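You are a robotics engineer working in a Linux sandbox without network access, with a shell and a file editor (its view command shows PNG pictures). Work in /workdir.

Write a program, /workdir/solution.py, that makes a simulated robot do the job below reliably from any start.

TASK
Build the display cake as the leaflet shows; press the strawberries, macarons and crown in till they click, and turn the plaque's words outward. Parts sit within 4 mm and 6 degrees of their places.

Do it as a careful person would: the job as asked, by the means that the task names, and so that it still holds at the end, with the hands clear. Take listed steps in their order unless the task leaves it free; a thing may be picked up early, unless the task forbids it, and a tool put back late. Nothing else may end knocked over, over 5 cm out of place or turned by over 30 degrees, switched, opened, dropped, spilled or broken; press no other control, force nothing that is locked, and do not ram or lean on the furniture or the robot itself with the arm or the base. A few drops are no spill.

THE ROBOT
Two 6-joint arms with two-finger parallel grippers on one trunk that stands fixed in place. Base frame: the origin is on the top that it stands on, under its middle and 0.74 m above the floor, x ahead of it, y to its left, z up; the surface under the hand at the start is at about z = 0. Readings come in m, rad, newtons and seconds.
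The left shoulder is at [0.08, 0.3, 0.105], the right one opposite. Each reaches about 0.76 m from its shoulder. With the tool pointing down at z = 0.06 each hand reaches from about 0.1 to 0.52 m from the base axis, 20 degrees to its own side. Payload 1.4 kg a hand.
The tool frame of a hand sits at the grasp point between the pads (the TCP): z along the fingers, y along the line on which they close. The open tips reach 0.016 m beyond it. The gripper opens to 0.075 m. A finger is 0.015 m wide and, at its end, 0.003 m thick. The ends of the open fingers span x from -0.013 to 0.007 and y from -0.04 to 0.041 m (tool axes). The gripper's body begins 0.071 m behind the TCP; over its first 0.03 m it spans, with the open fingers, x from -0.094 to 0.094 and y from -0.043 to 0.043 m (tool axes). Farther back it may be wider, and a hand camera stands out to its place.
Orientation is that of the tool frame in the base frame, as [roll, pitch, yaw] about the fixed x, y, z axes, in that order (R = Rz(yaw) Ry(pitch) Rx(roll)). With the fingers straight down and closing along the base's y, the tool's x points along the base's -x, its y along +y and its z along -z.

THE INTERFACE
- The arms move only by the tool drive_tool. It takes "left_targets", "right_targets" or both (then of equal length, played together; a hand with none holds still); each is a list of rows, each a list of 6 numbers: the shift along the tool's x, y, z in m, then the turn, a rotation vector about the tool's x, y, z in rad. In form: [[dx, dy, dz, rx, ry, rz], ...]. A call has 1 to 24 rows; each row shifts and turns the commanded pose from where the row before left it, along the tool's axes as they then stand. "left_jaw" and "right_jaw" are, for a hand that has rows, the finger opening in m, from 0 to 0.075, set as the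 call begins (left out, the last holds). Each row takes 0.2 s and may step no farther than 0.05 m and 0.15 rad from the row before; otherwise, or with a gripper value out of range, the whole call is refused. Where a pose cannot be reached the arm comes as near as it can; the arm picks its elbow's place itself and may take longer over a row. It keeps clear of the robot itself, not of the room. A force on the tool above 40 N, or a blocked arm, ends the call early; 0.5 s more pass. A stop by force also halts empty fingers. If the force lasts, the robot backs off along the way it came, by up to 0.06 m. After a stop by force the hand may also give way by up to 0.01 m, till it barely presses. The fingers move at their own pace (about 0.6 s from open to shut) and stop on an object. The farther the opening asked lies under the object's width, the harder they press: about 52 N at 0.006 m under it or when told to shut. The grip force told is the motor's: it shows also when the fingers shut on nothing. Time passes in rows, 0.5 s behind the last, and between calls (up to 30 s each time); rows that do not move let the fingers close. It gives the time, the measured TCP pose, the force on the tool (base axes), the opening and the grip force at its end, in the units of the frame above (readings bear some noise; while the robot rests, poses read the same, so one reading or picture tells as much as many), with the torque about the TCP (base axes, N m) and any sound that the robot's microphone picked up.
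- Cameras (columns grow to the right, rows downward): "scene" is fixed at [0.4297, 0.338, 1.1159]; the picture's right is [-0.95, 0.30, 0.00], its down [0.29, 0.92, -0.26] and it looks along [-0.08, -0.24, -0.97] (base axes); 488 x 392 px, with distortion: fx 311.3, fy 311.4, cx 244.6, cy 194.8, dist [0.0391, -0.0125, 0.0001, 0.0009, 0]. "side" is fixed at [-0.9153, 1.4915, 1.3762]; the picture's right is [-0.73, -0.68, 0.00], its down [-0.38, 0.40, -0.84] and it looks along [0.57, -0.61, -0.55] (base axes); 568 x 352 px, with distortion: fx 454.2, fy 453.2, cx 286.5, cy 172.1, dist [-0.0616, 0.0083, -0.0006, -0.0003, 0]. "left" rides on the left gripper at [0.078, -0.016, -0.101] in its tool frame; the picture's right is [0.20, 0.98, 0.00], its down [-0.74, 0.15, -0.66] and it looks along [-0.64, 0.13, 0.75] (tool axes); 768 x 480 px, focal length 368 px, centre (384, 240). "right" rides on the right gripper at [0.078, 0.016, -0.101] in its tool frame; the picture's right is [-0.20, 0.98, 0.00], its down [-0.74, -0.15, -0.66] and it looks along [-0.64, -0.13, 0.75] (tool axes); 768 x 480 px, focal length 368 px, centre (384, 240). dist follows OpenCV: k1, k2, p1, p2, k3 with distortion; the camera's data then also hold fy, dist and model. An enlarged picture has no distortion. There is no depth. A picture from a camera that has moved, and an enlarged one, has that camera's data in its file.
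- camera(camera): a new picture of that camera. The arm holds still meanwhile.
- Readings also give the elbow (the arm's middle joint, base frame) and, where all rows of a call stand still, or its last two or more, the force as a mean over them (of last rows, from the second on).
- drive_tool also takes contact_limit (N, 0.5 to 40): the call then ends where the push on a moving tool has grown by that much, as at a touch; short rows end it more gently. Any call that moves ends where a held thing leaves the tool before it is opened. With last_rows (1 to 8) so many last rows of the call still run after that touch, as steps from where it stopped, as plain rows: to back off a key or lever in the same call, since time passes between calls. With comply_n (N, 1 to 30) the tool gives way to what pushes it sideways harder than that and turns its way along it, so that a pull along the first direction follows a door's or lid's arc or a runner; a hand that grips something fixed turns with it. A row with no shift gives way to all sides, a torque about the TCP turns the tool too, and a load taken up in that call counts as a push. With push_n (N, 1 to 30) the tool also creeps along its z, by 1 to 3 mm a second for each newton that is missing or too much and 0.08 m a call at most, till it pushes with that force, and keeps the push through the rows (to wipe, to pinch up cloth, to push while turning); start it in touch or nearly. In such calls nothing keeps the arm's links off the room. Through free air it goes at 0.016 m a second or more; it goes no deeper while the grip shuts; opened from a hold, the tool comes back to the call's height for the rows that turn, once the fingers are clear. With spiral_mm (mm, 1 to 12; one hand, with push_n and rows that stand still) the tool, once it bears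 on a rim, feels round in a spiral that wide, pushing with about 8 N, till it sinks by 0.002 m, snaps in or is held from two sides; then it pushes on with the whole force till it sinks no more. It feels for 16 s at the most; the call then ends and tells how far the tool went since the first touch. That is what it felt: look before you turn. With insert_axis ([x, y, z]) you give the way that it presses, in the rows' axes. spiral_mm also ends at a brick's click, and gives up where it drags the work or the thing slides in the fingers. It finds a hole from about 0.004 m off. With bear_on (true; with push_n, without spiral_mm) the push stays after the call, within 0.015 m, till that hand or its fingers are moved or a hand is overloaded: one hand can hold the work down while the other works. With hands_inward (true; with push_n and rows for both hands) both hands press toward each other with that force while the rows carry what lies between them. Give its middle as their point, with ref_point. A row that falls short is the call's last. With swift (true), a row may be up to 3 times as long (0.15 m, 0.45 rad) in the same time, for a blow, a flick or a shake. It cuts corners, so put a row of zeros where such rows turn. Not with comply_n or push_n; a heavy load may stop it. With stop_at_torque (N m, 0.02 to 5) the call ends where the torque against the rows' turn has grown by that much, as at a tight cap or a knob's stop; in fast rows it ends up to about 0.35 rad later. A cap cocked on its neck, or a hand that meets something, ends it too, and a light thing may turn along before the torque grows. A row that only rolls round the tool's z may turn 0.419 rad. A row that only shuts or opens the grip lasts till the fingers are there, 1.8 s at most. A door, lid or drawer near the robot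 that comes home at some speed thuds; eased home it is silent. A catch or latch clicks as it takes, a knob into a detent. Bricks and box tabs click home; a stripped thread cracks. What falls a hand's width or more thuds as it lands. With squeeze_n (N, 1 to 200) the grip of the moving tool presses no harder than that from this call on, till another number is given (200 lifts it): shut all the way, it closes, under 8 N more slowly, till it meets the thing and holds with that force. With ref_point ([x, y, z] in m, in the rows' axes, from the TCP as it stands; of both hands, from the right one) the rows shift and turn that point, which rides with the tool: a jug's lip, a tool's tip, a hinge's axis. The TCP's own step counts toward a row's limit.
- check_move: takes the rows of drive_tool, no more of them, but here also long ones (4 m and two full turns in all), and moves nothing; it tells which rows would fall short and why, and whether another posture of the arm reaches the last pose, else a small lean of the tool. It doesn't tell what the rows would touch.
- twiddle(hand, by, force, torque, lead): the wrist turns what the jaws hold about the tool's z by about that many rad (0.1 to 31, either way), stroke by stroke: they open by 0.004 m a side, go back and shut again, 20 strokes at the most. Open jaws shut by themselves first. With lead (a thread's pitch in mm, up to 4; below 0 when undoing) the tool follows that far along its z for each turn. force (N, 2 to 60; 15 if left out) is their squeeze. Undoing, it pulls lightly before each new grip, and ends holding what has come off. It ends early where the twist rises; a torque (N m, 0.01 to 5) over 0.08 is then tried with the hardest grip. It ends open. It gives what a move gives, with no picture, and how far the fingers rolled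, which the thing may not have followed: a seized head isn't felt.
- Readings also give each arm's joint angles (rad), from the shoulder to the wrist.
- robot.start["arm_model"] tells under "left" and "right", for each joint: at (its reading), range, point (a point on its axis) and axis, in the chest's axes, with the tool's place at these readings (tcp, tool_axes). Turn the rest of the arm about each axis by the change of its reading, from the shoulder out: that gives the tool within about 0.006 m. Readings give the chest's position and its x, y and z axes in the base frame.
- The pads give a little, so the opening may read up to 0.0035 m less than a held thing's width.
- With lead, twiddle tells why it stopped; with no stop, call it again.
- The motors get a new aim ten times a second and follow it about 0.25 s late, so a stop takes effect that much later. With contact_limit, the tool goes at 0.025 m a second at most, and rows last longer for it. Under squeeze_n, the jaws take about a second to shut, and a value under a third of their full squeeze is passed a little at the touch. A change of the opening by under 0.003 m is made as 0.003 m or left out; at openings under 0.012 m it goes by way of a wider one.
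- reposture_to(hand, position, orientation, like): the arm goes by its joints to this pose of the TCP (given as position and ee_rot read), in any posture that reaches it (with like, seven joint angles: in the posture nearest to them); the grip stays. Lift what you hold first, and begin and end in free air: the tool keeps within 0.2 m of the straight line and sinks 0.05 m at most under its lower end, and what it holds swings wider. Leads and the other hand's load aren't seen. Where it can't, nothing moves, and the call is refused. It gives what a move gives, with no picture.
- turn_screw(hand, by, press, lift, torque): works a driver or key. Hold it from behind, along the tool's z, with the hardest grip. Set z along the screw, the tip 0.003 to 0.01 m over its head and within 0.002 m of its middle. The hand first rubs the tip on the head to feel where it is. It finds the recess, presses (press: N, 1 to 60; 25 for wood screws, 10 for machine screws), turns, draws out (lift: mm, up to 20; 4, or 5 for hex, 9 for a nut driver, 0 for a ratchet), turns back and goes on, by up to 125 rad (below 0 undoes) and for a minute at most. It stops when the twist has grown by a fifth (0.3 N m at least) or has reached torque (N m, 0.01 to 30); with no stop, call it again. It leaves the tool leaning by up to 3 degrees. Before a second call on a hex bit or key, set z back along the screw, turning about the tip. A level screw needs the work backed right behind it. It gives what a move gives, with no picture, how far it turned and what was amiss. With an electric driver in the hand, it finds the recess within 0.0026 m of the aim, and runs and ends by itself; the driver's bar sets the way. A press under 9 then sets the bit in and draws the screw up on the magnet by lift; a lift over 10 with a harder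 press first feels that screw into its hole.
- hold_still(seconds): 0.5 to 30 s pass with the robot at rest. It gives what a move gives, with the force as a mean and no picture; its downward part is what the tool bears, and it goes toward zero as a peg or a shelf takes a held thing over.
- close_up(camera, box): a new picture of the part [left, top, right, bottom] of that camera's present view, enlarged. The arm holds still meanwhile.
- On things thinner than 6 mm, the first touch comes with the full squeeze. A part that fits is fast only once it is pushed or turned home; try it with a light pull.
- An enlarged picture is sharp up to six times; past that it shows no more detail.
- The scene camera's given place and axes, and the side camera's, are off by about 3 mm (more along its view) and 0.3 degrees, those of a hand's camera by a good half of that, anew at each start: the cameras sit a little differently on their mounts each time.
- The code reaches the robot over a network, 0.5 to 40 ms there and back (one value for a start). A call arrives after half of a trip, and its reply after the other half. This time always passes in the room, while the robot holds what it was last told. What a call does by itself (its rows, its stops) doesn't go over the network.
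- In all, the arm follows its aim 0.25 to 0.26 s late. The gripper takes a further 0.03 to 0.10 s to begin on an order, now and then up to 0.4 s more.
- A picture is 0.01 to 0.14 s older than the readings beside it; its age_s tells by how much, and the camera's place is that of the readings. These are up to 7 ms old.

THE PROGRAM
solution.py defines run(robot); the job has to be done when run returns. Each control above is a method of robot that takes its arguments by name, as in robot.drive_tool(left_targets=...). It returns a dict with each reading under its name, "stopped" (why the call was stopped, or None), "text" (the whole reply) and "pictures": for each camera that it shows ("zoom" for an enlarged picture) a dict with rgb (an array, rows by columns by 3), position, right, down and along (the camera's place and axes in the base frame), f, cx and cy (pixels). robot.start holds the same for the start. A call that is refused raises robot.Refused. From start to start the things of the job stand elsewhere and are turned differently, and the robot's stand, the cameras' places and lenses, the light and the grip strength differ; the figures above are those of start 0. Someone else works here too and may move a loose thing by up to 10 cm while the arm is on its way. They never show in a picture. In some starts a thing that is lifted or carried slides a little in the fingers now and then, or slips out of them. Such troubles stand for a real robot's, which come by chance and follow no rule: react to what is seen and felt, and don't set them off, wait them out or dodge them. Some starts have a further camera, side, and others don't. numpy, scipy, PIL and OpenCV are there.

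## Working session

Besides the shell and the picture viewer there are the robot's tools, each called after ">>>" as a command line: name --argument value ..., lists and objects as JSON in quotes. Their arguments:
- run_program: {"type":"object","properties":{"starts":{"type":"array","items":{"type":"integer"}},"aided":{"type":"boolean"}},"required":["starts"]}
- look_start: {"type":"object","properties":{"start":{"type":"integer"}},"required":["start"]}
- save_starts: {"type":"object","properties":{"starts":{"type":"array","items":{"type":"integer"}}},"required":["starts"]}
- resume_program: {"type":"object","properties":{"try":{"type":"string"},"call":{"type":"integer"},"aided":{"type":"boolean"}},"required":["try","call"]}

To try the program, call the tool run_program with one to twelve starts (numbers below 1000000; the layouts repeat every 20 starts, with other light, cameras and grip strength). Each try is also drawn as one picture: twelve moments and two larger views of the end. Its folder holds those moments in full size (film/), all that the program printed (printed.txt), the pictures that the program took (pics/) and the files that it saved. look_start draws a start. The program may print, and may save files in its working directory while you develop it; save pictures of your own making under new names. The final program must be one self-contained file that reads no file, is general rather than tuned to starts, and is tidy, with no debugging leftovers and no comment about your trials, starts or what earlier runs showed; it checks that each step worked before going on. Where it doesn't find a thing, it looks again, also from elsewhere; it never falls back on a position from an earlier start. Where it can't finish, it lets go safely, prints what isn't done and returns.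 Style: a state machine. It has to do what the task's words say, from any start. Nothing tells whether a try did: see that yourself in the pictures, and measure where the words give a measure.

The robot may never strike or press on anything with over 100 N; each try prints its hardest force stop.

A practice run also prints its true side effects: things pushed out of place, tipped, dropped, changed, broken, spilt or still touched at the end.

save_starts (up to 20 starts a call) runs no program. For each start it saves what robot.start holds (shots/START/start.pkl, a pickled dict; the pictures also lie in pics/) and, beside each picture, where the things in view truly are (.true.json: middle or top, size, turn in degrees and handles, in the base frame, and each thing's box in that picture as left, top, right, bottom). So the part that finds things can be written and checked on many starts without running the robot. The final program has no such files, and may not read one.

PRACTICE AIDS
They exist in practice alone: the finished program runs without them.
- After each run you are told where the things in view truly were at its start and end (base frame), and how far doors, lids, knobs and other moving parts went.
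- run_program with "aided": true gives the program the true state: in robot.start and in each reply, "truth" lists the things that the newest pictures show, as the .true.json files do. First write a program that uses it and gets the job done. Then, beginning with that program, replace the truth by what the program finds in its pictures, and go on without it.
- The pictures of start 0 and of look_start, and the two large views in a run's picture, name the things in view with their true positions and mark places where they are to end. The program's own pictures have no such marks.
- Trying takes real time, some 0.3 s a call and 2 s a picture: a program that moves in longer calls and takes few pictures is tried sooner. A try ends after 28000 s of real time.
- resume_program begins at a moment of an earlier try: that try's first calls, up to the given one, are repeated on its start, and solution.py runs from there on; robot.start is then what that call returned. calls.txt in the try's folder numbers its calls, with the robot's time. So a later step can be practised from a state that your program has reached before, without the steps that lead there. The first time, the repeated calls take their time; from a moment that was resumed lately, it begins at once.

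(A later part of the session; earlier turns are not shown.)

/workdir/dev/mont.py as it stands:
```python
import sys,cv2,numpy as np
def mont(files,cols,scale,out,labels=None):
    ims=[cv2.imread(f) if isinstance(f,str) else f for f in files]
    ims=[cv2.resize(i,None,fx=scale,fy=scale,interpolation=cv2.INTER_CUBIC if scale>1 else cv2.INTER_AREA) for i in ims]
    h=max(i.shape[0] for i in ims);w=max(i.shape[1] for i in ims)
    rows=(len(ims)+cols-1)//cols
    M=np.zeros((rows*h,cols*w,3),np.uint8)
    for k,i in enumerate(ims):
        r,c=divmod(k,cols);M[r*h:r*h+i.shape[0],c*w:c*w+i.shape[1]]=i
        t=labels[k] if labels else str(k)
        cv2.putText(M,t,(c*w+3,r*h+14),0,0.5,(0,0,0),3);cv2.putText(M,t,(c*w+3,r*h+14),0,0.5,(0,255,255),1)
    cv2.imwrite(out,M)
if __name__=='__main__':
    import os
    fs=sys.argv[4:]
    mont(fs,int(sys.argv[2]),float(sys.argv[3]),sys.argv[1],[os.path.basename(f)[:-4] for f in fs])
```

```bash
cd /workdir; cat src/h_job.py; cat dev/debug.py dev/lib.py dev/mk.sh
```

```text
# ---------------------------------------------------------------- the job

State = enum.Enum("State", "SURVEY CALIBRATE CHOOSE SEARCH READ PICK INSPECT HAND_OVER PLACE CHECK PRESS SET_DOWN "
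                           "RECOVER REVIEW FINISH DONE")

PRESS_FORCES = (8, 13, 18, 23, 28, 32)
PROBES = np.vstack([np.zeros((2, 3)), ring(0.0025, 4, 0.4), ring(0.0045, 6)])
MOST_TROUBLES = 40


class Job:
    """The state machine. Each state is a method that returns the next state; a Trouble leads to RECOVER."""

    def __init__(self, robot):
        self.body, self.world = Body(robot), World()
        self.eyes, self.planner = Eyes(self.body, self.world), Planner(self.body, self.world)
        self.arms = list(self.body.arms.values())
        self.arm, self.plan, self.seat = None, None, None
        self.troubles, self.searches, self.handovers, self.presses, self.reviews = 0, 0, 0, 0, 0

    def run(self):
        state = State.SURVEY
        while state is not State.DONE:
            try:
                state = getattr(self, state.name.lower())()
            except (Trouble, self.body.robot.Refused) as trouble:
                print(f"{state.name.lower()}: {trouble}")
                self.troubles += 1
                if state is State.FINISH:
                    state = State.DONE
                else:
                    state = State.RECOVER if self.troubles < MOST_TROUBLES else State.FINISH
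        self.report()

    # ---- helpers

    def open_seats(self):
        """The unfinished seats of the leaflet's present step."""
        seats = [seat for seat in self.world.seats if not seat.done and not seat.given_up]
        return [seat for seat in seats if seat.kind is seats[0].kind]

    def empty_seats(self, kind):
        return [seat for seat in self.world.seats if seat.kind is kind and seat.part is None and not seat.given_up]

    def give_up(self, seats):
        """Leave seats unfinished, and with them those that rest on them."""
        above = {PILLAR: (TIER, CROWN, CANDLE), TIER: (CROWN, CANDLE)}.get(seats[0].kind, ())
        for seat in self.world.seats:
            seat.given_up = seat.given_up or seat in seats or seat.kind in above

    def go(self, arm, q, jaw=None):
        """Move an arm through free air to a joint vector."""
        space = Space(arm, self.world.solids(), max(arm.width, jaw or 0), arm.load(), self.body.other(arm))
        route = space.route(arm.q, q) or space.route(arm.q, q, 0.008)
        if route is None:
            raise Trouble(f"no free way for the {arm.hand} arm")
        self.body.travel({arm: route}, jaw)

    def hover(self, arm, tool, jaw=None, height=HOVER):
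        self.eyes.make_way(arm)
        self.go(arm, arm.joints(shifted(tool, UP * height)), jaw)

    def take(self, arm, part, plan):
        """Shut the jaws on a part; False, with the jaws open again, where they didn't meet its width."""
        self.body.grip(arm, 0.0)
        if not max(plan.width - 0.0075, 0.0015) < arm.width < plan.width + 0.004:
            self.body.grip(arm, plan.width + JAW_SLACK)
            return False
        arm.part, arm.hold, part.holder, self.arm = part, plan.hold, arm, arm
        return True

    def release(self, arm, retreat):
        """Open the jaws and draw the hand back to a pose."""
        self.body.grip(arm, arm.width + 0.002 + JAW_SLACK)
        if arm.part.holder is arm:
            arm.part.holder = None
        arm.part = None
        self.body.line(arm, retreat)
        arm.touching = False

    def lose(self, arm):
        self.world.forget(arm.part)
        arm.part = None

    def look_at_hold(self, arm):
        sighting = self.eyes.part_in_hand(arm)
        if sighting:
            arm.hold = sighting.pose
        elif arm.width < 0.002:
            raise Trouble(f"the {arm.part.kind.name} has left the fingers")
        return sighting is not None

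    # ---- states

    def survey(self):
        self.eyes.first_survey()
        return State.CALIBRATE

    def calibrate(self):
        for arm in self.arms:
            if len(arm.sightings) < 4:
                self.eyes.make_way(arm)
                self.eyes.calibrate(arm)
        return State.CHOOSE

    def choose(self):
        seats = self.open_seats()
        if not seats:
            return State.REVIEW
        self.seat = next((seat for seat in seats if seat.part), None)
        if self.seat:
            return State.PRESS
        kind = seats[0].kind
        parts = [part for part in self.world.parts if part.kind is kind and part.loose and part.failures < 6]
        if parts and not parts[0].words_known:
            self.plan = Plan(part=parts[0])
            return State.READ
        self.prospects = self.planner.prospects(kind, seats)
        for least in (0.0015, -0.003):
            self.plan = best_of(self.planner.pick(part, arm, self.prospects[arm], least) for part in parts for arm in self.arms)
            if self.plan:
                self.plan.least = least
                return State.PICK
        return State.SEARCH

    def search(self):
        """Look again for a part that is missing or can't be reached: from above, from the side, then from close by."""
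        seats = self.open_seats()
        self.searches += 1
        if self.searches in (1, 4):
            self.eyes.survey()
        elif self.searches == 2 and "side" in self.eyes.poses:
            self.eyes.survey("side")
        elif self.searches == 3 and self.world.missing(seats[0].kind):
            self.eyes.sweep(seats[0].kind)
        elif self.searches > 4:
            self.give_up(seats)
            self.searches = 0
        return State.CHOOSE

    def read(self):
        part = self.plan.part
        outward = self.eyes.read_words(part)
        if outward is None:
            self.world.forget(part)
        else:
            part.pose, part.words_known = part.pose @ frame(rot(2, 0.0 if outward else np.pi)), True
        return State.CHOOSE

    def pick(self):
        plan, body = self.plan, self.body
        arm, part = plan.arm, plan.part
        part.failures += 1
        for look in range(3):
            self.hover(arm, plan.tool, plan.width + JAW_SLACK + 0.012)
            sighting = self.eyes.part_from_hand(arm, part)
            if sighting is None:
                self.world.forget(part)
                self.eyes.survey()
                return State.CHOOSE
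            if part.kind is PLAQUE and sighting.pose[:3, 0] @ part.pose[:3, 0] < 0:
                sighting.pose = sighting.pose @ frame(rot(2, np.pi))
            part.pose = sighting.pose
            plan = self.planner.pick(part, arm, self.prospects[arm], self.plan.least, turn_cost=4.0)
            if not plan:
                return State.CHOOSE
            away = difference(shifted(plan.tool, UP * HOVER), arm.tool)
            if np.linalg.norm(away[:3]) < 0.015 and np.linalg.norm(away[3:]) < 0.3:
                break
        else:
            self.hover(arm, plan.tool)
        body.line(arm, shifted(plan.tool, UP * 0.035), jaw=plan.width + JAW_SLACK)
        body.line(arm, plan.tool)
        body.settle(arm, plan.tool, 0.001, 2)
        taken = self.take(arm, part, plan)
        body.line(arm, shifted(plan.tool, UP * HOVER))
        if not taken:
            raise Trouble(f"the fingers missed the {part.kind.name}")
        self.handovers = 0
        return State.INSPECT

    def inspect(self):
        """See how the part lies in the fingers, and decide how to go on with it."""
        arm = self.arm
        self.look_at_hold(arm)
        seats = self.empty_seats(arm.part.kind)
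        self.plan = self.planner.place(arm, seats)
        if self.plan.merit < -HANDOVER_COST - 2 and self.handovers < 3 and arm.part.kind is not TIER:
            handover = self.planner.handover(arm, seats)
            if handover.merit - HANDOVER_COST + 3 > self.plan.merit:
                self.plan = handover
                return State.HAND_OVER
        self.plan = self.plan or self.planner.place(arm, seats, -0.001)
        if not self.plan or arm.part.failures > 8:
            return State.SET_DOWN
        self.seat = seats[self.plan.index]
        return State.PLACE

    def hand_over(self):
        plan, body, giver = self.plan, self.body, self.arm
        taker, part = plan.arm, giver.part
        self.handovers += 1
        self.eyes.make_way(giver)
        self.go(giver, plan.stand)
        back = frame(p=-STANDOFF * UP)
        self.go(taker, taker.joints(plan.tool @ back), plan.width + JAW_SLACK + 0.012)
        sighting = self.eyes.part_in_hand(taker, giver)
        if sighting is None:
            raise Trouble(f"the {taker.hand} camera doesn't find the {part.kind.name} in the other hand")
        pose = taker.tool @ sighting.pose
        if plan.hold[:3, 2] @ sighting.pose[:3, 2] < 0 and part.kind.reversible:
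            pose = flipped(part.kind, pose)
        tool = nearest_tool(part.kind, pose, plan.hold, plan.tool)
        body.line(taker, tool @ frame(p=-0.035 * UP), jaw=plan.width + JAW_SLACK)
        body.line(taker, tool)
        body.settle(taker, tool, 0.001, 2)
        if not self.take(taker, part, plan):
            body.line(taker, tool @ back)
            raise Trouble(f"the {taker.hand} hand missed the {part.kind.name}")
        giver.touching = True
        self.release(giver, giver.tool_at(giver.aim) @ back)
        return State.INSPECT

    def place(self):
        """Carry the part to its seat, line it up by eye, and feel that it goes in."""
        arm, seat, body, tool = self.arm, self.seat, self.body, self.plan.tool
        part, kind = arm.part, seat.kind
        part.failures += 1
        arm.hold = self.plan.hold
        self.hover(arm, tool)
        body.line(arm, shifted(tool, UP * (kind.entry + 0.009)))
        for probe in PROBES:
            target = self.eyes.seat_from_hand(arm, seat)
            if target is None:
                raise Trouble("the cake isn't where it was")
            self.look_at_hold(arm)
            before, tool = tool, nearest_tool(kind, target, arm.hold, tool)
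            if np.linalg.norm(difference(tool, before)[3:]) > 0.3:
                body.line(arm, shifted(arm.tool, UP * 0.025))
                return State.INSPECT
            if self.lower(arm, shifted(tool, probe), kind):
                break
            body.line(arm, shifted(tool, UP * (kind.entry + 0.009)))
            arm.touching = False
        else:
            raise Trouble(f"the {kind.name} doesn't go into its seat")
        if kind.clicks:
            seat.clicked = body.bear_down(arm, arm.hold[:3, 3], PRESS_FORCES)[0]
        body.line(arm, arm.tool)
        self.world.fill(seat, part)
        self.release(arm, shifted(tool, UP * HOVER))
        self.presses = 0
        return State.CHECK

    def lower(self, arm, tool, kind):
        """Lower a held part gently towards a tool pose. Returns whether it went into the hole."""
        body = self.body
        body.settle(arm, shifted(tool, UP * (kind.entry + 0.003)), 0.0005, 4)
        arm.touching, arm.aim = True, arm.q
        body.line(arm, shifted(tool, -UP * 0.002), 0.005)
        deepest = body.bear_down(arm, arm.hold[:3, 3], (4.0 if kind.clicks or kind is TIER else 2.0,))[1]
        return deepest[2, 3] - tool[2, 3] < kind.entry - 0.0045

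    def check(self):
        if not self.eyes.part_in_seat(self.arm, self.seat):
            self.world.forget(self.seat.part)
            raise Trouble(f"the {self.seat.kind.name} isn't in its seat")
        self.searches = 0
        return State.CHOOSE

    def press(self):
        """Press a part that hasn't clicked yet with the shut fingertips."""
        seat, body = self.seat, self.body
        self.presses += 1
        plan = best_of(self.planner.press(arm, seat) for arm in self.arms)
        if not plan or self.presses > 3:
            self.give_up([seat])
            return State.CHOOSE
        arm = self.arm = plan.arm
        self.hover(arm, plan.tool, 0.03, 0.025)
        target = self.eyes.seat_from_hand(arm, seat)
        if target is None:
            raise Trouble("the cake isn't where it was")
        tool = shifted(plan.tool, (target - seat.part.pose)[:3, 3])
        body.grip(arm, 0.0)
        body.settle(arm, shifted(tool, UP * 0.012), 0.0007)
        arm.touching, arm.aim = True, arm.q
        body.line(arm, tool, 0.005)
        seat.clicked = body.bear_down(arm, plan.point, PRESS_FORCES)[0]
        body.line(arm, shifted(tool, UP * 0.025))
        arm.touching = False
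        body.grip(arm, FULL_OPENING)
        return State.CHECK

    def set_down(self):
        arm = self.arm
        plan = self.planner.set_down(arm)
        if not plan:
            raise Trouble(f"no place to set the {arm.part.kind.name} down")
        self.hover(arm, plan.tool)
        self.body.settle(arm, shifted(plan.tool, UP * 0.006))
        arm.touching, arm.aim, arm.part.pose = True, arm.q, plan.pose
        self.body.line(arm, shifted(plan.tool, -UP * 0.002))
        self.release(arm, shifted(plan.tool, UP * HOVER))
        return State.CHOOSE

    def recover(self):
        """Get the hands into free air, find out what they still hold, and look at the table again."""
        if self.world.station is None or not self.world.parts:
            return State.SURVEY
        for arm in self.arms:
            if arm.part and arm.width < 0.002:
                self.lose(arm)
            self.rise(arm)
        self.eyes.survey()
        self.arm = next((arm for arm in self.arms if arm.part), None)
        return State.INSPECT if self.arm else State.CALIBRATE

    def rise(self, arm):
        """Lift a hand straight up, as far as it can, where it is near things."""
        heights = np.arange(0.01, 0.051, 0.01)
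        if Space(arm, self.world.solids(), arm.width, arm.load()).gaps(arm.q[None])[0] < 0.02:
            tool = arm.tool
            reached = heights[np.cumprod(arm.room(arm.joints(shifted(np.array([tool] * len(heights)), np.outer(heights, UP)))) > 0) > 0]
            if len(reached):
                self.body.line(arm, shifted(tool, UP * reached[-1]))
        arm.touching = False

    def review(self):
        return State.FINISH

    def finish(self):
        for arm in self.arms:
            self.rise(arm)
            if arm.part:
                self.arm = arm
                self.set_down()
        self.eyes.park(self.arms, self.eyes.table_points())
        return State.DONE

    def report(self):
        undone = [seat.kind.name + (" (not clicked home)" if seat.part else "") for seat in self.world.seats if not seat.done]
        print("Not done: " + ", ".join(undone) if undone else "The cake is built.")


def run(robot):
    Job(robot).run()


# ======== DEV ONLY
import pickle,time,traceback
np.set_printoptions(precision=1,suppress=True,linewidth=220)
DBG=dict(n=0,body=None,t0=time.time())
def mm(x): return np.round(np.asarray(x)*1000,1)
def say(*a): print('[%4.0f]'%DBG['body'].reply['t'],*a,flush=True)
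def _draw(view,items,others=()):
    im=np.ascontiguousarray(np.clip(view.rgb[...,::-1],0,255)).astype('u1')
    for shape,pose in items:
        pts,n,i,o=outline(view,shape,pose,others,shape.radius<0.1,400)
        if not len(pts): continue
        px=view.project(apply(pose,pts));off,st=find_edges(view,px,n,i,o,3)
        for p,of,s in zip(px,off,st):
            cv2.circle(im,(int(round(p[0])),int(round(p[1]))),1,(255,0,0) if s>0.15 and abs(of)<1.2 else (255,0,255),-1)
    return im
def dump(tag,view,items,extra=None):
    DBG['n']+=1;name='d%03d_%s'%(DBG['n'],tag)
    cv2.imwrite(name+'.jpg',_draw(view,items))
    names={id(k.shape):k.name for k in KINDS};names.update({id(CAKE):'cake',id(STATION):'station',id(FINGER_SHAPES[0]):'f0',id(FINGER_SHAPES[1]):'f1',id(PALM_SHAPE):'palm'})
    pickle.dump(dict(rgb=view.rgb.astype('u1'),f=view.f,centre=view.centre,pose=view.pose,white=view.white,covered=np.packbits(view.covered),screens=[(names.get(id(s)),T) for s,T in view.screens],items=[(names.get(id(s)),T) for s,T in items],extra=extra,truth=DBG['body'].robot.last_truth,
        bodies=[(names.get(id(s)),T) for s,T in DBG['world'].bodies()],station=DBG['world'].station),open(name+'.pkl','wb'))
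    return name
class Spy:
    def __init__(s,robot): s._r=robot;s.last_truth=robot.start.get('truth');s.log=open('log.txt','w')
    def __getattr__(s,k):
        f=getattr(s._r,k)
        if not callable(f) or k=='Refused': return f
        def g(**kw):
            r=f(**kw)
            if r.get('truth'): s.last_truth=r['truth']
            if k not in('camera','close_up'):
                s.log.write('%s %s\n%s\n'%(k,{a:(len(b) if 'targets' in a else b) for a,b in kw.items()},' | '.join(l for l in r['text'].split('\n') if not any(w in l for w in('joint angles','elbow','chest','ee_rot','truth')))));s.log.flush()
            return r
        return g
_B=Body.__init__
def _binit(self,robot): _B(self,Spy(robot));DBG['body']=self
Body.__init__=_binit
_W=World.__init__
def _winit(self): _W(self);DBG['world']=self
World.__init__=_winit
_hv=Body.hand_view
def _hand_view(self,arm,points=None):
    DBG['view']=_hv(self,arm,points);return DBG['view']
Body.hand_view=_hand_view
def tilt(T): return round(float(np.degrees(angle_between(T[:3,2],UP))))
def truth_of(kind,pose):
    L=[t for t in DBG['body'].robot.last_truth or [] if kind.name in t['name']]
    if not L or 'truth' not in DBG['body'].robot.start: return ''
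    c=apply(pose,kind.shape.centre);t=min(L,key=lambda t:np.linalg.norm(c-t['centre']))
    ck=[k for k in DBG['body'].robot.start['truth'] if 'display' in k['name']][0]
    off=apply(DBG['cake0'],[-0.025,0,0.039])-ck['centre']
    return 'TRUE err %s tilt %d/%d'%(mm(c-off-t['centre']),tilt(pose),t['tilt'])
def wrap(cls,name):
    def deco(f):
        orig=getattr(cls,name)
        setattr(cls,name,lambda self,*a,**k:f(orig,self,*a,**k))
    return deco
def wsum(w): return {k.name:w.missing(k) for k in KINDS if w.missing(k)},'cake',mm(w.cake[:2,3]),'tilts',' '.join('%s%d'%(p.kind.name[:2],tilt(p.pose)) for p in w.parts if p.loose and p.kind not in(TIER,))
@wrap(Eyes,'first_survey')
def _(o,self): o(self);DBG['cake0']=self.world.cake;say('survey',*wsum(self.world))
@wrap(Eyes,'survey')
def _(o,self,*a): o(self,*a);say('resurvey',a,*wsum(self.world))
@wrap(Eyes,'search')
def _(o,self,views):
    o(self,views)
    for k,v in views.items(): dump('scene_'+k,v,[(p.kind.shape,p.pose) for p in self.world.parts if not p.holder])
@wrap(Eyes,'calibrate')
def _(o,self,arm,*a): o(self,arm,*a);say('calib',arm.hand,mm(arm.errors).round(),arm.calibrate(),arm.white)
@wrap(Eyes,'part_from_hand')
def _(o,self,arm,part):
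    s=o(self,arm,part);n=dump('look_'+part.kind.name,DBG['view'],[(part.kind.shape,s.pose if s else part.pose)],dict(prior=part.pose))
    say(n,'NONE' if s is None else 'q %.2f sh %.2f moved %s turned %.0f %s'%(s.quality,s.fit.share,mm(apply(s.pose,part.kind.shape.centre)-part.middle),np.degrees(angle_between(s.pose[:3,2],part.pose[:3,2])),truth_of(part.kind,s.pose)))
    return s
@wrap(Eyes,'part_in_hand')
def _(o,self,arm,holder=None):
    s=o(self,arm,holder);h=holder or arm;k=h.part.kind;prior=inverse(arm.tool)@h.tool@h.hold
    n=dump(('held_' if h is arm else 'offered_')+k.name,DBG['view'],[(k.shape,s.pose if s else prior)],dict(prior=prior,tool=arm.tool,width=h.width,holder=h.tool))
    say(n,'w %.1f'%(h.width*1000),'NONE' if s is None else 'q %.2f sh %.2f moved %s angle %.0f->%.0f side %s %s'%(s.quality,s.fit.share,mm(apply(s.pose,k.shape.centre)-apply(prior,k.shape.centre)),np.degrees(hold_angle(prior)),np.degrees(hold_angle(s.pose)),np.degrees(s.pose[1,2]).round(1),truth_of(k,arm.tool@s.pose)))
    return s
_fp=fit_pose
def fit_pose(views,shape,*a,**k):
    f=_fp(views,shape,*a,**k);DBG['fit']=(shape,f);return f
@wrap(Eyes,'seat_from_hand')
def _(o,self,arm,seat):
    p=o(self,arm,seat);sh,f=DBG['fit'];n=dump('seat',DBG['view'],[(sh,f.pose)])
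    say(n,'sh %.2f n %d'%(f.share,f.count),'NONE' if p is None else mm(difference(p,self.world.cake@seat.local)));return p
@wrap(Eyes,'part_in_seat')
def _(o,self,arm,seat):
    r=o(self,arm,seat);sh,f=DBG['fit'];n=dump('check_'+seat.kind.name,DBG['view'],[(sh,f.pose)],dict(prior=seat.part.pose))
    say(n,r,'sh %.2f'%f.share,mm(difference(f.pose,seat.part.pose)),'nominal',truth_of(seat.kind,seat.part.pose));return r
@wrap(Eyes,'read_words')
def _(o,self,part):
    r=o(self,part);say(dump('words',DBG['view'],[(PLAQUE.shape,part.pose)]),r);return r
@wrap(Body,'note')
def _(o,self,reply):
    o(self,reply);extra=[l for l in reply['text'].split('\n') if not l.startswith(('left','right','t:','chest','stops so','truth'))]
    if DBG.get('push') is not None:
        a=DBG['push'];DBG['trace'].append('%.0fN %.1f%s'%(a.force[2],1000*(a.tool[2,3]-DBG['z0']),'*' if extra else ''))
    if extra: say('   >>',' | '.join(extra)[:200])
    return reply
@wrap(Body,'bear_down')
def _(o,self,arm,point,forces):
    DBG['push']=arm;DBG['trace']=['%.0fN %.1f'%(arm.force[2],1000*(arm.tool[2,3]-DBG['z0']))]
    r=o(self,arm,point,forces);DBG['push']=None;say('   bear',r[0],', '.join(DBG['trace']));return r
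@wrap(Job,'lower')
def _(o,self,arm,tool,kind):
    DBG['z0']=tool[2,3];r=o(self,arm,tool,kind);say('   lower',r,mm(difference(arm.tool,tool)).round(1));return r
@wrap(Job,'take')
def _(o,self,arm,part,plan):
    before=arm.tool;r=o(self,arm,part,plan);say('   take',r,'w %.1f'%(arm.width*1000),'F',arm.force,'shift',mm(difference(arm.tool,before))[:3]);return r
def _state(name):
    @wrap(Job,name)
    def _(o,self):
        t=time.process_time()
        if name=='press': DBG['z0']=self.seat.part.pose[2,3]+self.seat.kind.high+0.016
        r=o(self);p=self.plan
        if r in(State.PICK,State.PLACE,State.HAND_OVER):
            say(r.name,p.arm.hand,(p.part.kind.name+' tilt %d at %s'%(tilt(p.part.pose),mm(p.part.middle).round())) if r is State.PICK else '' if r is State.HAND_OVER else 'seat %d'%self.world.seats.index(self.seat),
                'merit %.1f angle %.0f w %.0f tool tilt %d'%(p.merit,np.degrees(hold_angle(p.hold)),p.width*1000,180-tilt(p.tool)),'cpu %.1f'%(time.process_time()-t))
        elif r not in(State.CHOOSE,State.INSPECT,State.CHECK): say(r.name)
        return r
for _n in State:
    if _n is not State.DONE: _state(_n.name.lower())
import pickle,sys,glob,time
sys.path.insert(0,'/workdir/dev')
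for _f in sorted(glob.glob('/workdir/src/*.py')): exec(compile(open(_f).read(),_f,'exec'))
from mont import mont
np.set_printoptions(precision=4,suppress=True,linewidth=200)
def draw(view,items,others=(),scale=1):
    im=np.ascontiguousarray(view.rgb[...,::-1]).astype('u1')
    if scale!=1: im=cv2.resize(im,None,fx=scale,fy=scale,interpolation=cv2.INTER_CUBIC)
    for shape,pose in items:
        pts,n,i,o=outline(view,shape,pose,others,shape.radius<0.1,1500)
        if not len(pts): continue
        px=view.project(apply(pose,pts));off,st=find_edges(view,px,n,i,o,3)
        for p,of,s in zip(px,off,st):
            p=(p+0.5)*scale-0.5
            cv2.circle(im,(int(round(p[0])),int(round(p[1]))),1,(255,0,0) if s>0.15 and abs(of)<1.2 else (255,0,255),-1)
    return im
def survey(s): return pickle.load(open(f'/workdir/runs/{"005" if s<10 else "006"}_start{s}/survey.pkl','rb'))
def true_cake(tr): return frame(rot(2,np.radians(tr[0]['yaw']+90)),np.r_[tr[0]['centre'][:2],0])@frame(p=[0.025,0,0])
PAL=np.array([(255,255,255),(0,0,255),(0,200,0),(255,80,0),(255,120,255),(20,40,110),(0,190,255),(140,220,230),(150,170,170),(90,110,140),(40,40,40),(255,255,0)],'u1')
def labels(v): return PAL[v.odds.argmax(-1)]
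def shapes():
    S={k.name:k.shape for k in KINDS};S.update(cake=CAKE,station=STATION,f0=FINGER_SHAPES[0],f1=FINGER_SHAPES[1],palm=PALM_SHAPE);return S
def load(path):
    if not path.endswith('.pkl'): path=glob.glob(path+'*.pkl')[0]
    d=pickle.load(open(path,'rb'));S=shapes()
    v=View(dict(rgb=d['rgb'],f=d['f'],cx=d['centre'][0]+0.5,cy=d['centre'][1]+0.5),d['pose'],d['white'],[(S[n],T) for n,T in d['screens']])
    v.covered=np.unpackbits(d['covered'])[:v.covered.size].reshape(v.covered.shape)
    d['view']=v;d['bodies']=[(S[n],T) for n,T in d['bodies']]
    if d['items']: d['name'],d['pose']=d['items'][0];d['kind']={k.name:k for k in KINDS}.get(d['name'])
    return d
def bundle(make,x0,sx,obs,rounds=6,reaches=(6,4,3,2.5,2.5,2.5),verbose=True):
    """obs: list of [view,pose]; make(x)->pieces"""
    x=np.array(x0,float);sx=np.array(sx,float)
    for r in range(rounds):
        sh=Shape(make(x),0.0008);alt=[Shape(make(x+0.01*e),0.0008) for e in np.eye(len(x))]
        H=np.diag(1/sx**2);g=(np.array(x0)-x)/sx**2;shares=[]
        for o in obs:
            v=o[0];f=fit_pose([v],sh,o[1],reaches=(reaches[r],reaches[r]),creases=True,spread=(0.01,)*3+(0.2,)*3);o[1]=f.pose;shares.append(f.share)
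            pts,n,i,out=outline(v,sh,o[1],(),True,900);W=apply(o[1],pts);px=v.project(W);off,st=find_edges(v,px,n,i,out,reaches[r])
            w=np.where(st>0.08,st,0)/(1+(off/(reaches[r]/2.5))**2)**2
            from scipy.spatial import cKDTree
            # derivative: move points with nearest hull vertices
            d,j=cKDTree(sh.points).query(pts,2);wt=1/(d+1e-5);wt/=wt.sum(1,keepdims=True)
            Jx=np.stack([np.sum((v.project(apply(o[1],pts+np.einsum('nk,nkc->nc',wt,(a.points-sh.points)[j])))-px)*n,1)/0.01 for a in alt],1)
            Jp=np.stack([np.sum((v.project(apply(nudged(o[1],e*1e-5),pts))-px)*n,1)/1e-5 for e in np.eye(6)],1)
            A=Jp.T@(Jp*w[:,None])+np.diag([1e4]*3+[25]*3);B=Jx.T@(Jp*w[:,None]);K=B@np.linalg.inv(A)
            H+=Jx.T@(Jx*w[:,None])-K@B.T;g+=Jx.T@(w*off)-K@(Jp.T@(w*off))
        x=x+np.linalg.solve(H,g)
        if verbose and r in(0,rounds-1): print(x.round(2),np.round(shares,2))
    print('sd',np.sqrt(np.diag(np.linalg.inv(H))).round(2))
    return x,Shape(make(x),0.0008)
#!/bin/sh
cd /workdir; cat src/*.py dev/debug.py "$@" > solution.py; python3 -m py_compile solution.py
```

```bash
cd /workdir; ls runs/012_start0 | head -5; ls runs/012_start0/*.png runs/012_start0/film 2>/dev/null; grep -v "bear\|   >>" runs/012_start0/printed.txt | cut -c1-190 | awk 'NR<=110'
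```

```text
calls.txt
d001_scene_middle.jpg
d001_scene_middle.pkl
d002_scene_left.jpg
d002_scene_left.pkl
runs/012_start0/film.png

runs/012_start0/film:
00_0s.png
01_67s.png
02_109s.png
03_192s.png
04_306s.png
05_424s.png
06_647s.png
07_841s.png
08_1039s.png
09_1282s.png
10_1500s.png
11_1770s.png
[   9] survey {} cake [361.8  15.6] tilts st107 st95 st109 st89 ma0 ma1 ma1 ma158 ca0 ca0 ca1 ca0 pl1 cr0 pi90 pi0 pi1 pi2
[   9] CALIBRATE
[  96] calib left [ -3.   8.  -2.  28.  22.  36.  10. -14.  -0.  -6. -16.   0.  -1.  -0.   1.  -0.   0.] [0.7 0.6 0.5 0.4 0.8 0.3] [253.1 229.9 197. ]
[ 147] calib right [ -5.  -3.  -2. -85.  15.  39. -16. -12.   0.  -9.  -8.  -1.   0.   1.  -0.   0.   0.] [0.3 0.6 0.5 0.3 0.2 0.5] [221.8 206.4 172.3]
[ 147] PICK left strawberry tilt 89 at [301. 286.  25.] merit -6.8 angle -60 w 30 tool tilt 29 cpu 1.1
[ 159] d004_look_strawberry q 0.60 sh 0.79 moved [ 0.7 -1.4 -2.8] turned 19 TRUE err [-1.2 -1.  -1.7] tilt 107/107
[ 161] d005_look_strawberry q 0.65 sh 0.83 moved [ 1.2  0.3 -2.2] turned 8 TRUE err [ 0.  -0.7 -3.9] tilt 115/107
[ 166]    take True w 28.2 F [-1.3 -1.6 -0.3] shift [0.2 0.7 0.2]
[ 168] d006_held_strawberry w 28.2 q 0.68 sh 0.94 moved [ 1.3 -0.2 -3.7] angle -110->-103 side -3.8 TRUE err [-1.5 -1.1 -0.5] tilt 107/107
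[ 168] HAND_OVER right  merit -5.4 angle 20 w 30 tool tilt 89 cpu 0.9
[ 180] d007_offered_strawberry w 27.9 q 0.47 sh 0.83 moved [-0.2  1.2  0.6] angle 20->20 side -0.9 TRUE err [-0.5  0.4  1.1] tilt 74/74
[ 185]    take True w 28.2 F [-0.2  0.7  1. ] shift [-0.6  0.4  0.2]
[ 188] d008_held_strawberry w 28.2 q 0.65 sh 0.90 moved [-0.5  0.5 -0.9] angle 20->20 side 0.4 TRUE err [-1.   0.5  1.5] tilt 74/74
[ 188] PLACE right seat 2 merit -1.2 angle 20 w 30 tool tilt 20 cpu 0.3
[ 198] d009_seat sh 0.87 n 188 [-0.4  0.1 -0.  -0.5  0.3  1.2]
[ 198] d010_held_strawberry w 28.2 q 0.64 sh 0.84 moved [ 0.5 -0.1  0.1] angle 20->20 side 0.4 TRUE err [-1.4 -0.   0.7] tilt 0/1
[ 204]    lower True [  0.3   0.5   1.4   1.  -11.3  -5.2]
[ 215] d011_check_strawberry True sh 0.87 [ 0.4  0.5 -0.  -4.7 18.  14. ] nominal TRUE err [-0.8  0.5 -0.5] tilt 0/0
[ 215] PRESS
[ 217] d012_seat sh 0.89 n 167 [ 0.3  0.3  0.  -1.2  0.   2.4]
[ 232] d013_check_strawberry True sh 0.80 [ 1.6  1.1 -2.5  4.  19.6 -2.7] nominal TRUE err [-0.8  0.5 -0.5] tilt 0/0
[ 232] PRESS
[ 233] d014_seat sh 0.87 n 155 [ 0.1  0.1  0.1 -1.3  0.3  1.2]
[ 248] d015_check_strawberry True sh 0.78 [ 1.8  0.9 -2.5 -8.   9.9 -4.4] nominal TRUE err [-0.8  0.5 -0.5] tilt 0/0
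[ 248] PRESS
[ 250] d016_seat sh 0.88 n 169 [ 0.7 -0.3 -0.1 -0.8 -0.6  3. ]
[ 265] d017_check_strawberry True sh 0.75 [  1.9   1.   -2.4 -17.3  20.2  -7.5] nominal TRUE err [-0.8  0.5 -0.5] tilt 0/0
[ 265] PRESS
[ 265] PICK left strawberry tilt 107 at [421. 528.  14.] merit -8.4 angle 100 w 30 tool tilt 7 cpu 0.9
[ 277] d018_look_strawberry q 0.74 sh 0.94 moved [-1.1 -0.2 -2. ] turned 1 TRUE err [-3.1  0.  -1.8] tilt 107/107
[ 282]    take True w 27.9 F [-2.  -2.2  0. ] shift [-0.6  0.9 -0.1]
[ 284] d019_held_strawberry w 27.9 q 0.60 sh 0.87 moved [0.1 0.2 0.4] angle 100->100 side 0.3 TRUE err [-3.  -0.8 -1.5] tilt 107/107
[ 284] SET_DOWN
[ 298] PICK left strawberry tilt 109 at [212. 329.  14.] merit -9.0 angle -110 w 30 tool tilt 5 cpu 0.6
[ 305] d020_look_strawberry q 0.68 sh 0.88 moved [-2.4 -0.5 -0.1] turned 2 TRUE err [-3.5 -1.3 -0.2] tilt 108/107
[ 309]    take True w 27.9 F [0.7 1.  2.5] shift [-0.4  0.2 -0.5]
[ 311] d021_held_strawberry w 27.9 q 0.67 sh 0.78 moved [-1.4  0.3  1. ] angle -110->-115 side 2.1 TRUE err [-2.6 -1.1 -1.8] tilt 113/107
[ 311] HAND_OVER right  merit -6.4 angle 20 w 30 tool tilt 103 cpu 1.1
[ 325] d022_offered_strawberry w 27.9 q 0.45 sh 0.80 moved [-0.7  4.2  0.5] angle 20->20 side 5.8 TRUE err [-1.6  0.6  1.9] tilt 83/84
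[ 329]    take True w 27.9 F [-3.  -1.4  0.8] shift [ 1.1 -0.7  0. ]
[ 332] d023_held_strawberry w 27.9 q 0.66 sh 0.84 moved [ 0.7  0.3 -1.4] angle 20->20 side 0.8 TRUE err [-1.8  0.2  0.5] tilt 83/84
[ 332] PLACE right seat 3 merit -1.7 angle 20 w 30 tool tilt 20 cpu 0.3
[ 342] d024_seat sh 0.85 n 117 [-0.2  0.1 -0.  -1.7  1.5  3.9]
[ 342] d025_held_strawberry w 27.9 q 0.61 sh 0.87 moved [-0.1 -0.3  0.1] angle 20->20 side 0.8 TRUE err [-0.8  1.1 -0.7] tilt 0/1
[ 349]    lower True [-0.4  0.6  1.6  6.6 -8.8  5.2]
[ 360] d026_check_strawberry True sh 0.90 [ 0.1  1.5  0.6 -5.   9.8 12.3] nominal TRUE err [-0.7  0.4 -0.5] tilt 0/0
[ 360] PRESS
[ 362] d027_seat sh 0.95 n 126 [ 0.5 -0.6 -0.3 -0.9  1.   0.7]
[ 378] d028_check_strawberry True sh 0.84 [  1.1   0.4  -0.1 -11.7   7.   -2.7] nominal TRUE err [-0.7  0.4 -0.5] tilt 0/0
[ 378] PRESS
[ 379] d029_seat sh 0.94 n 127 [ 0.7 -0.4  0.1 -1.6  1.4  0.2]
[ 394] d030_check_strawberry True sh 0.85 [  1.2   0.3  -0.2 -12.3   8.   -1.8] nominal TRUE err [-0.7  0.4 -0.5] tilt 0/0
[ 394] PRESS
[ 396] d031_seat sh 0.94 n 124 [ 0.5 -0.7 -0.1 -1.8  1.2 -1.2]
[ 411] d032_check_strawberry True sh 0.84 [  1.5  -0.4  -0.3 -11.8   9.6  -0.2] nominal TRUE err [-0.7  0.4 -0.5] tilt 0/0
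[ 411] PRESS
[ 411] PICK left strawberry tilt 95 at [276. 372.  24.] merit -9.2 angle -100 w 30 tool tilt 5 cpu 0.6
[ 423] d033_look_strawberry q 0.51 sh 0.78 moved [-0.7 -0.7 -0.3] turned 11 TRUE err [-2.8 -2.1  0.3] tilt 106/106
[ 427]    take True w 28.2 F [-0.7 -1.7  0.1] shift [0.9 0.4 0.3]
[ 429] d034_held_strawberry w 28.2 q 0.61 sh 0.79 moved [-2.5  0.4  1.8] angle -110->-116 side 0.9 TRUE err [-3.2  0.  -2.2] tilt 113/107
[ 429] HAND_OVER right  merit -6.9 angle 20 w 30 tool tilt 103 cpu 0.9
[ 441] d035_offered_strawberry w 27.9 q 0.43 sh 0.83 moved [-0.8  4.2  0.5] angle 20->21 side 6.1 TRUE err [-1.2  0.8  1.2] tilt 82/83
[ 446]    take True w 27.9 F [ 2.9  0.8 -0.7] shift [ 0.7 -1.  -0.4]
[ 448] d036_held_strawberry w 27.9 q 0.67 sh 0.87 moved [ 0.6  0.1 -0.7] angle 20->20 side -0.0 TRUE err [-1.2  0.5  0.3] tilt 82/82
[ 448] PLACE right seat 1 merit -2.0 angle 20 w 30 tool tilt 20 cpu 0.3
[ 458] d037_seat sh 0.89 n 129 [ 0.4  0.2 -0.2 -4.3  0.6  3.5]
[ 458] d038_held_strawberry w 27.9 q 0.61 sh 0.91 moved [-0.1  0.2  0.5] angle 20->20 side -0.1 TRUE err [-0.5  0.5 -0.5] tilt 1/0
[ 465]    lower True [ 0.4 -0.2  1.1  8.3  2.6 10.3]
[ 476] d039_check_strawberry True sh 0.92 [ 1.1  1.   0.5 -4.8  6.5 -0.4] nominal TRUE err [-1.7  0.6 -0.5] tilt 0/0
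[ 476] PRESS
[ 488] d040_seat sh 0.89 n 152 [-0.2 -0.  -0.   1.  -1.3  0. ]
[ 503] d041_check_strawberry True sh 0.79 [ 0.7 -0.5 -0.8  6.5  9.1 -0.2] nominal TRUE err [-1.7  0.6 -0.5] tilt 0/0
[ 503] PRESS
[ 505] d042_seat sh 0.91 n 160 [ 0.   0.2 -0.1 -0.   0.4  0.6]
[ 520] d043_check_strawberry True sh 0.79 [ 0.5 -0.4 -1.   8.2  7.7 -1.3] nominal TRUE err [-1.7  0.6 -0.5] tilt 0/0
[ 520] PRESS
[ 522] d044_seat sh 0.89 n 166 [-0.4 -0.2 -0.4 -0.1 -0.8 -1.4]
[ 537] d045_check_strawberry True sh 0.80 [ 0.5 -0.6 -0.8  8.6  8.4 -0.9] nominal TRUE err [-1.7  0.6 -0.5] tilt 0/0
[ 537] PRESS
[ 537] PICK left strawberry tilt 106 at [327. 467.  15.] merit -11.5 angle 100 w 30 tool tilt 6 cpu 0.2
[ 544] d046_look_strawberry q 0.75 sh 0.88 moved [-0.2 -1.5 -2.1] turned 1 TRUE err [ 10.5 389.7 -78.3] tilt 107/0
[ 550]    take True w 27.9 F [ 0.1  0.4 -0.6] shift [1.2 1.6 0.8]
[ 551] d047_held_strawberry w 27.9 q 0.59 sh 0.88 moved [ 1.5 -0.2 -1.3] angle 100->100 side 0.8 TRUE err [  9.9 385.7 -35.1] tilt 109/0
[ 551] SET_DOWN
[ 559] PICK left strawberry tilt 106 at [347. 465.  15.] merit -14.5 angle 100 w 30 tool tilt 6 cpu 0.2
[ 560] d048_look_strawberry q 0.74 sh 0.87 moved [-0.5  0.7 -1.7] turned 1 TRUE err [ 30.2 390.5 -77.8] tilt 107/0
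[ 566]    take True w 27.9 F [3.  3.2 1.5] shift [ 0.2 -1.2 -0.7]
[ 567] d049_held_strawberry w 27.9 q 0.59 sh 0.93 moved [ 0.1 -0.  -1.4] angle 100->100 side -0.0 TRUE err [ 29.3 389.6 -32.9] tilt 107/0
[ 567] SET_DOWN
[ 576] PICK left strawberry tilt 106 at [347. 465.  15.] merit -17.5 angle 100 w 30 tool tilt 6 cpu 0.3
[ 578] d050_look_strawberry q 0.74 sh 0.87 moved [-0.5  1.1 -1.8] turned 1 TRUE err [ 30.2 390.9 -78. ] tilt 107/0
[ 584]    take True w 27.9 F [-0.4 -0.5 -0.1] shift [-0.5 -0.3 -0.1]
[ 585] d051_held_strawberry w 27.9 q 0.59 sh 0.90 moved [ 1.1 -0.2 -1.3] angle 100->100 side 0.5 TRUE err [ 32.2 389.8 -32.4] tilt 108/0
[ 585] SET_DOWN
[ 594] PICK left strawberry tilt 106 at [347. 465.  15.] merit -20.5 angle 100 w 30 tool tilt 6 cpu 0.2
[ 595] d052_look_strawberry q 0.75 sh 0.89 moved [ 0.2  0.4 -1.9] turned 1 TRUE err [ 30.9 390.2 -78.1] tilt 107/0
[ 599]    take True w 28.2 F [1.1 0.3 1.7] shift [-0.3 -0.6 -1.2]
[ 601] d053_held_strawberry w 28.2 q 0.56 sh 0.90 moved [-1.2  0.  -1.8] angle 100->100 side 0.9 TRUE err [ 30.7 392.  -33. ] tilt 107/0
[ 601] SET_DOWN
[ 609] PICK left strawberry tilt 106 at [347. 465.  15.] merit -23.5 angle 100 w 30 tool tilt 6 cpu 0.3
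[ 611] d054_look_strawberry q 0.73 sh 0.85 moved [-2.7  2.3 -2.6] turned 2 TRUE err [ 27.9 392.1 -78.8] tilt 107/0
[ 616]    take True w 28.2 F [ 1.4  2.1 -0.6] shift [-0.1 -0.4  0.1]
[ 618] d055_held_strawberry w 28.2 q 0.59 sh 0.92 moved [-0.   0.  -4.6] angle 100->100 side -0.6 TRUE err [ 28.5 390.7 -28.7] tilt 108/0
[ 618] SET_DOWN
[ 626] SEARCH
[ 629] resurvey () {} cake [361.6  15.6] tilts st106 ma0 ma1 ma1 ma158 ca0 ca0 ca1 ca0 pl1 cr0 pi90 pi0 pi1 pi2
[ 629] SEARCH
[ 629] resurvey ('side',) {} cake [361.6  15.6] tilts st106 ma0 ma1 ma1 ma158 ca0 ca0 ca1 ca0 pl1 cr0 pi90 pi0 pi1 pi2
[ 629] SEARCH
[ 629] SEARCH
```

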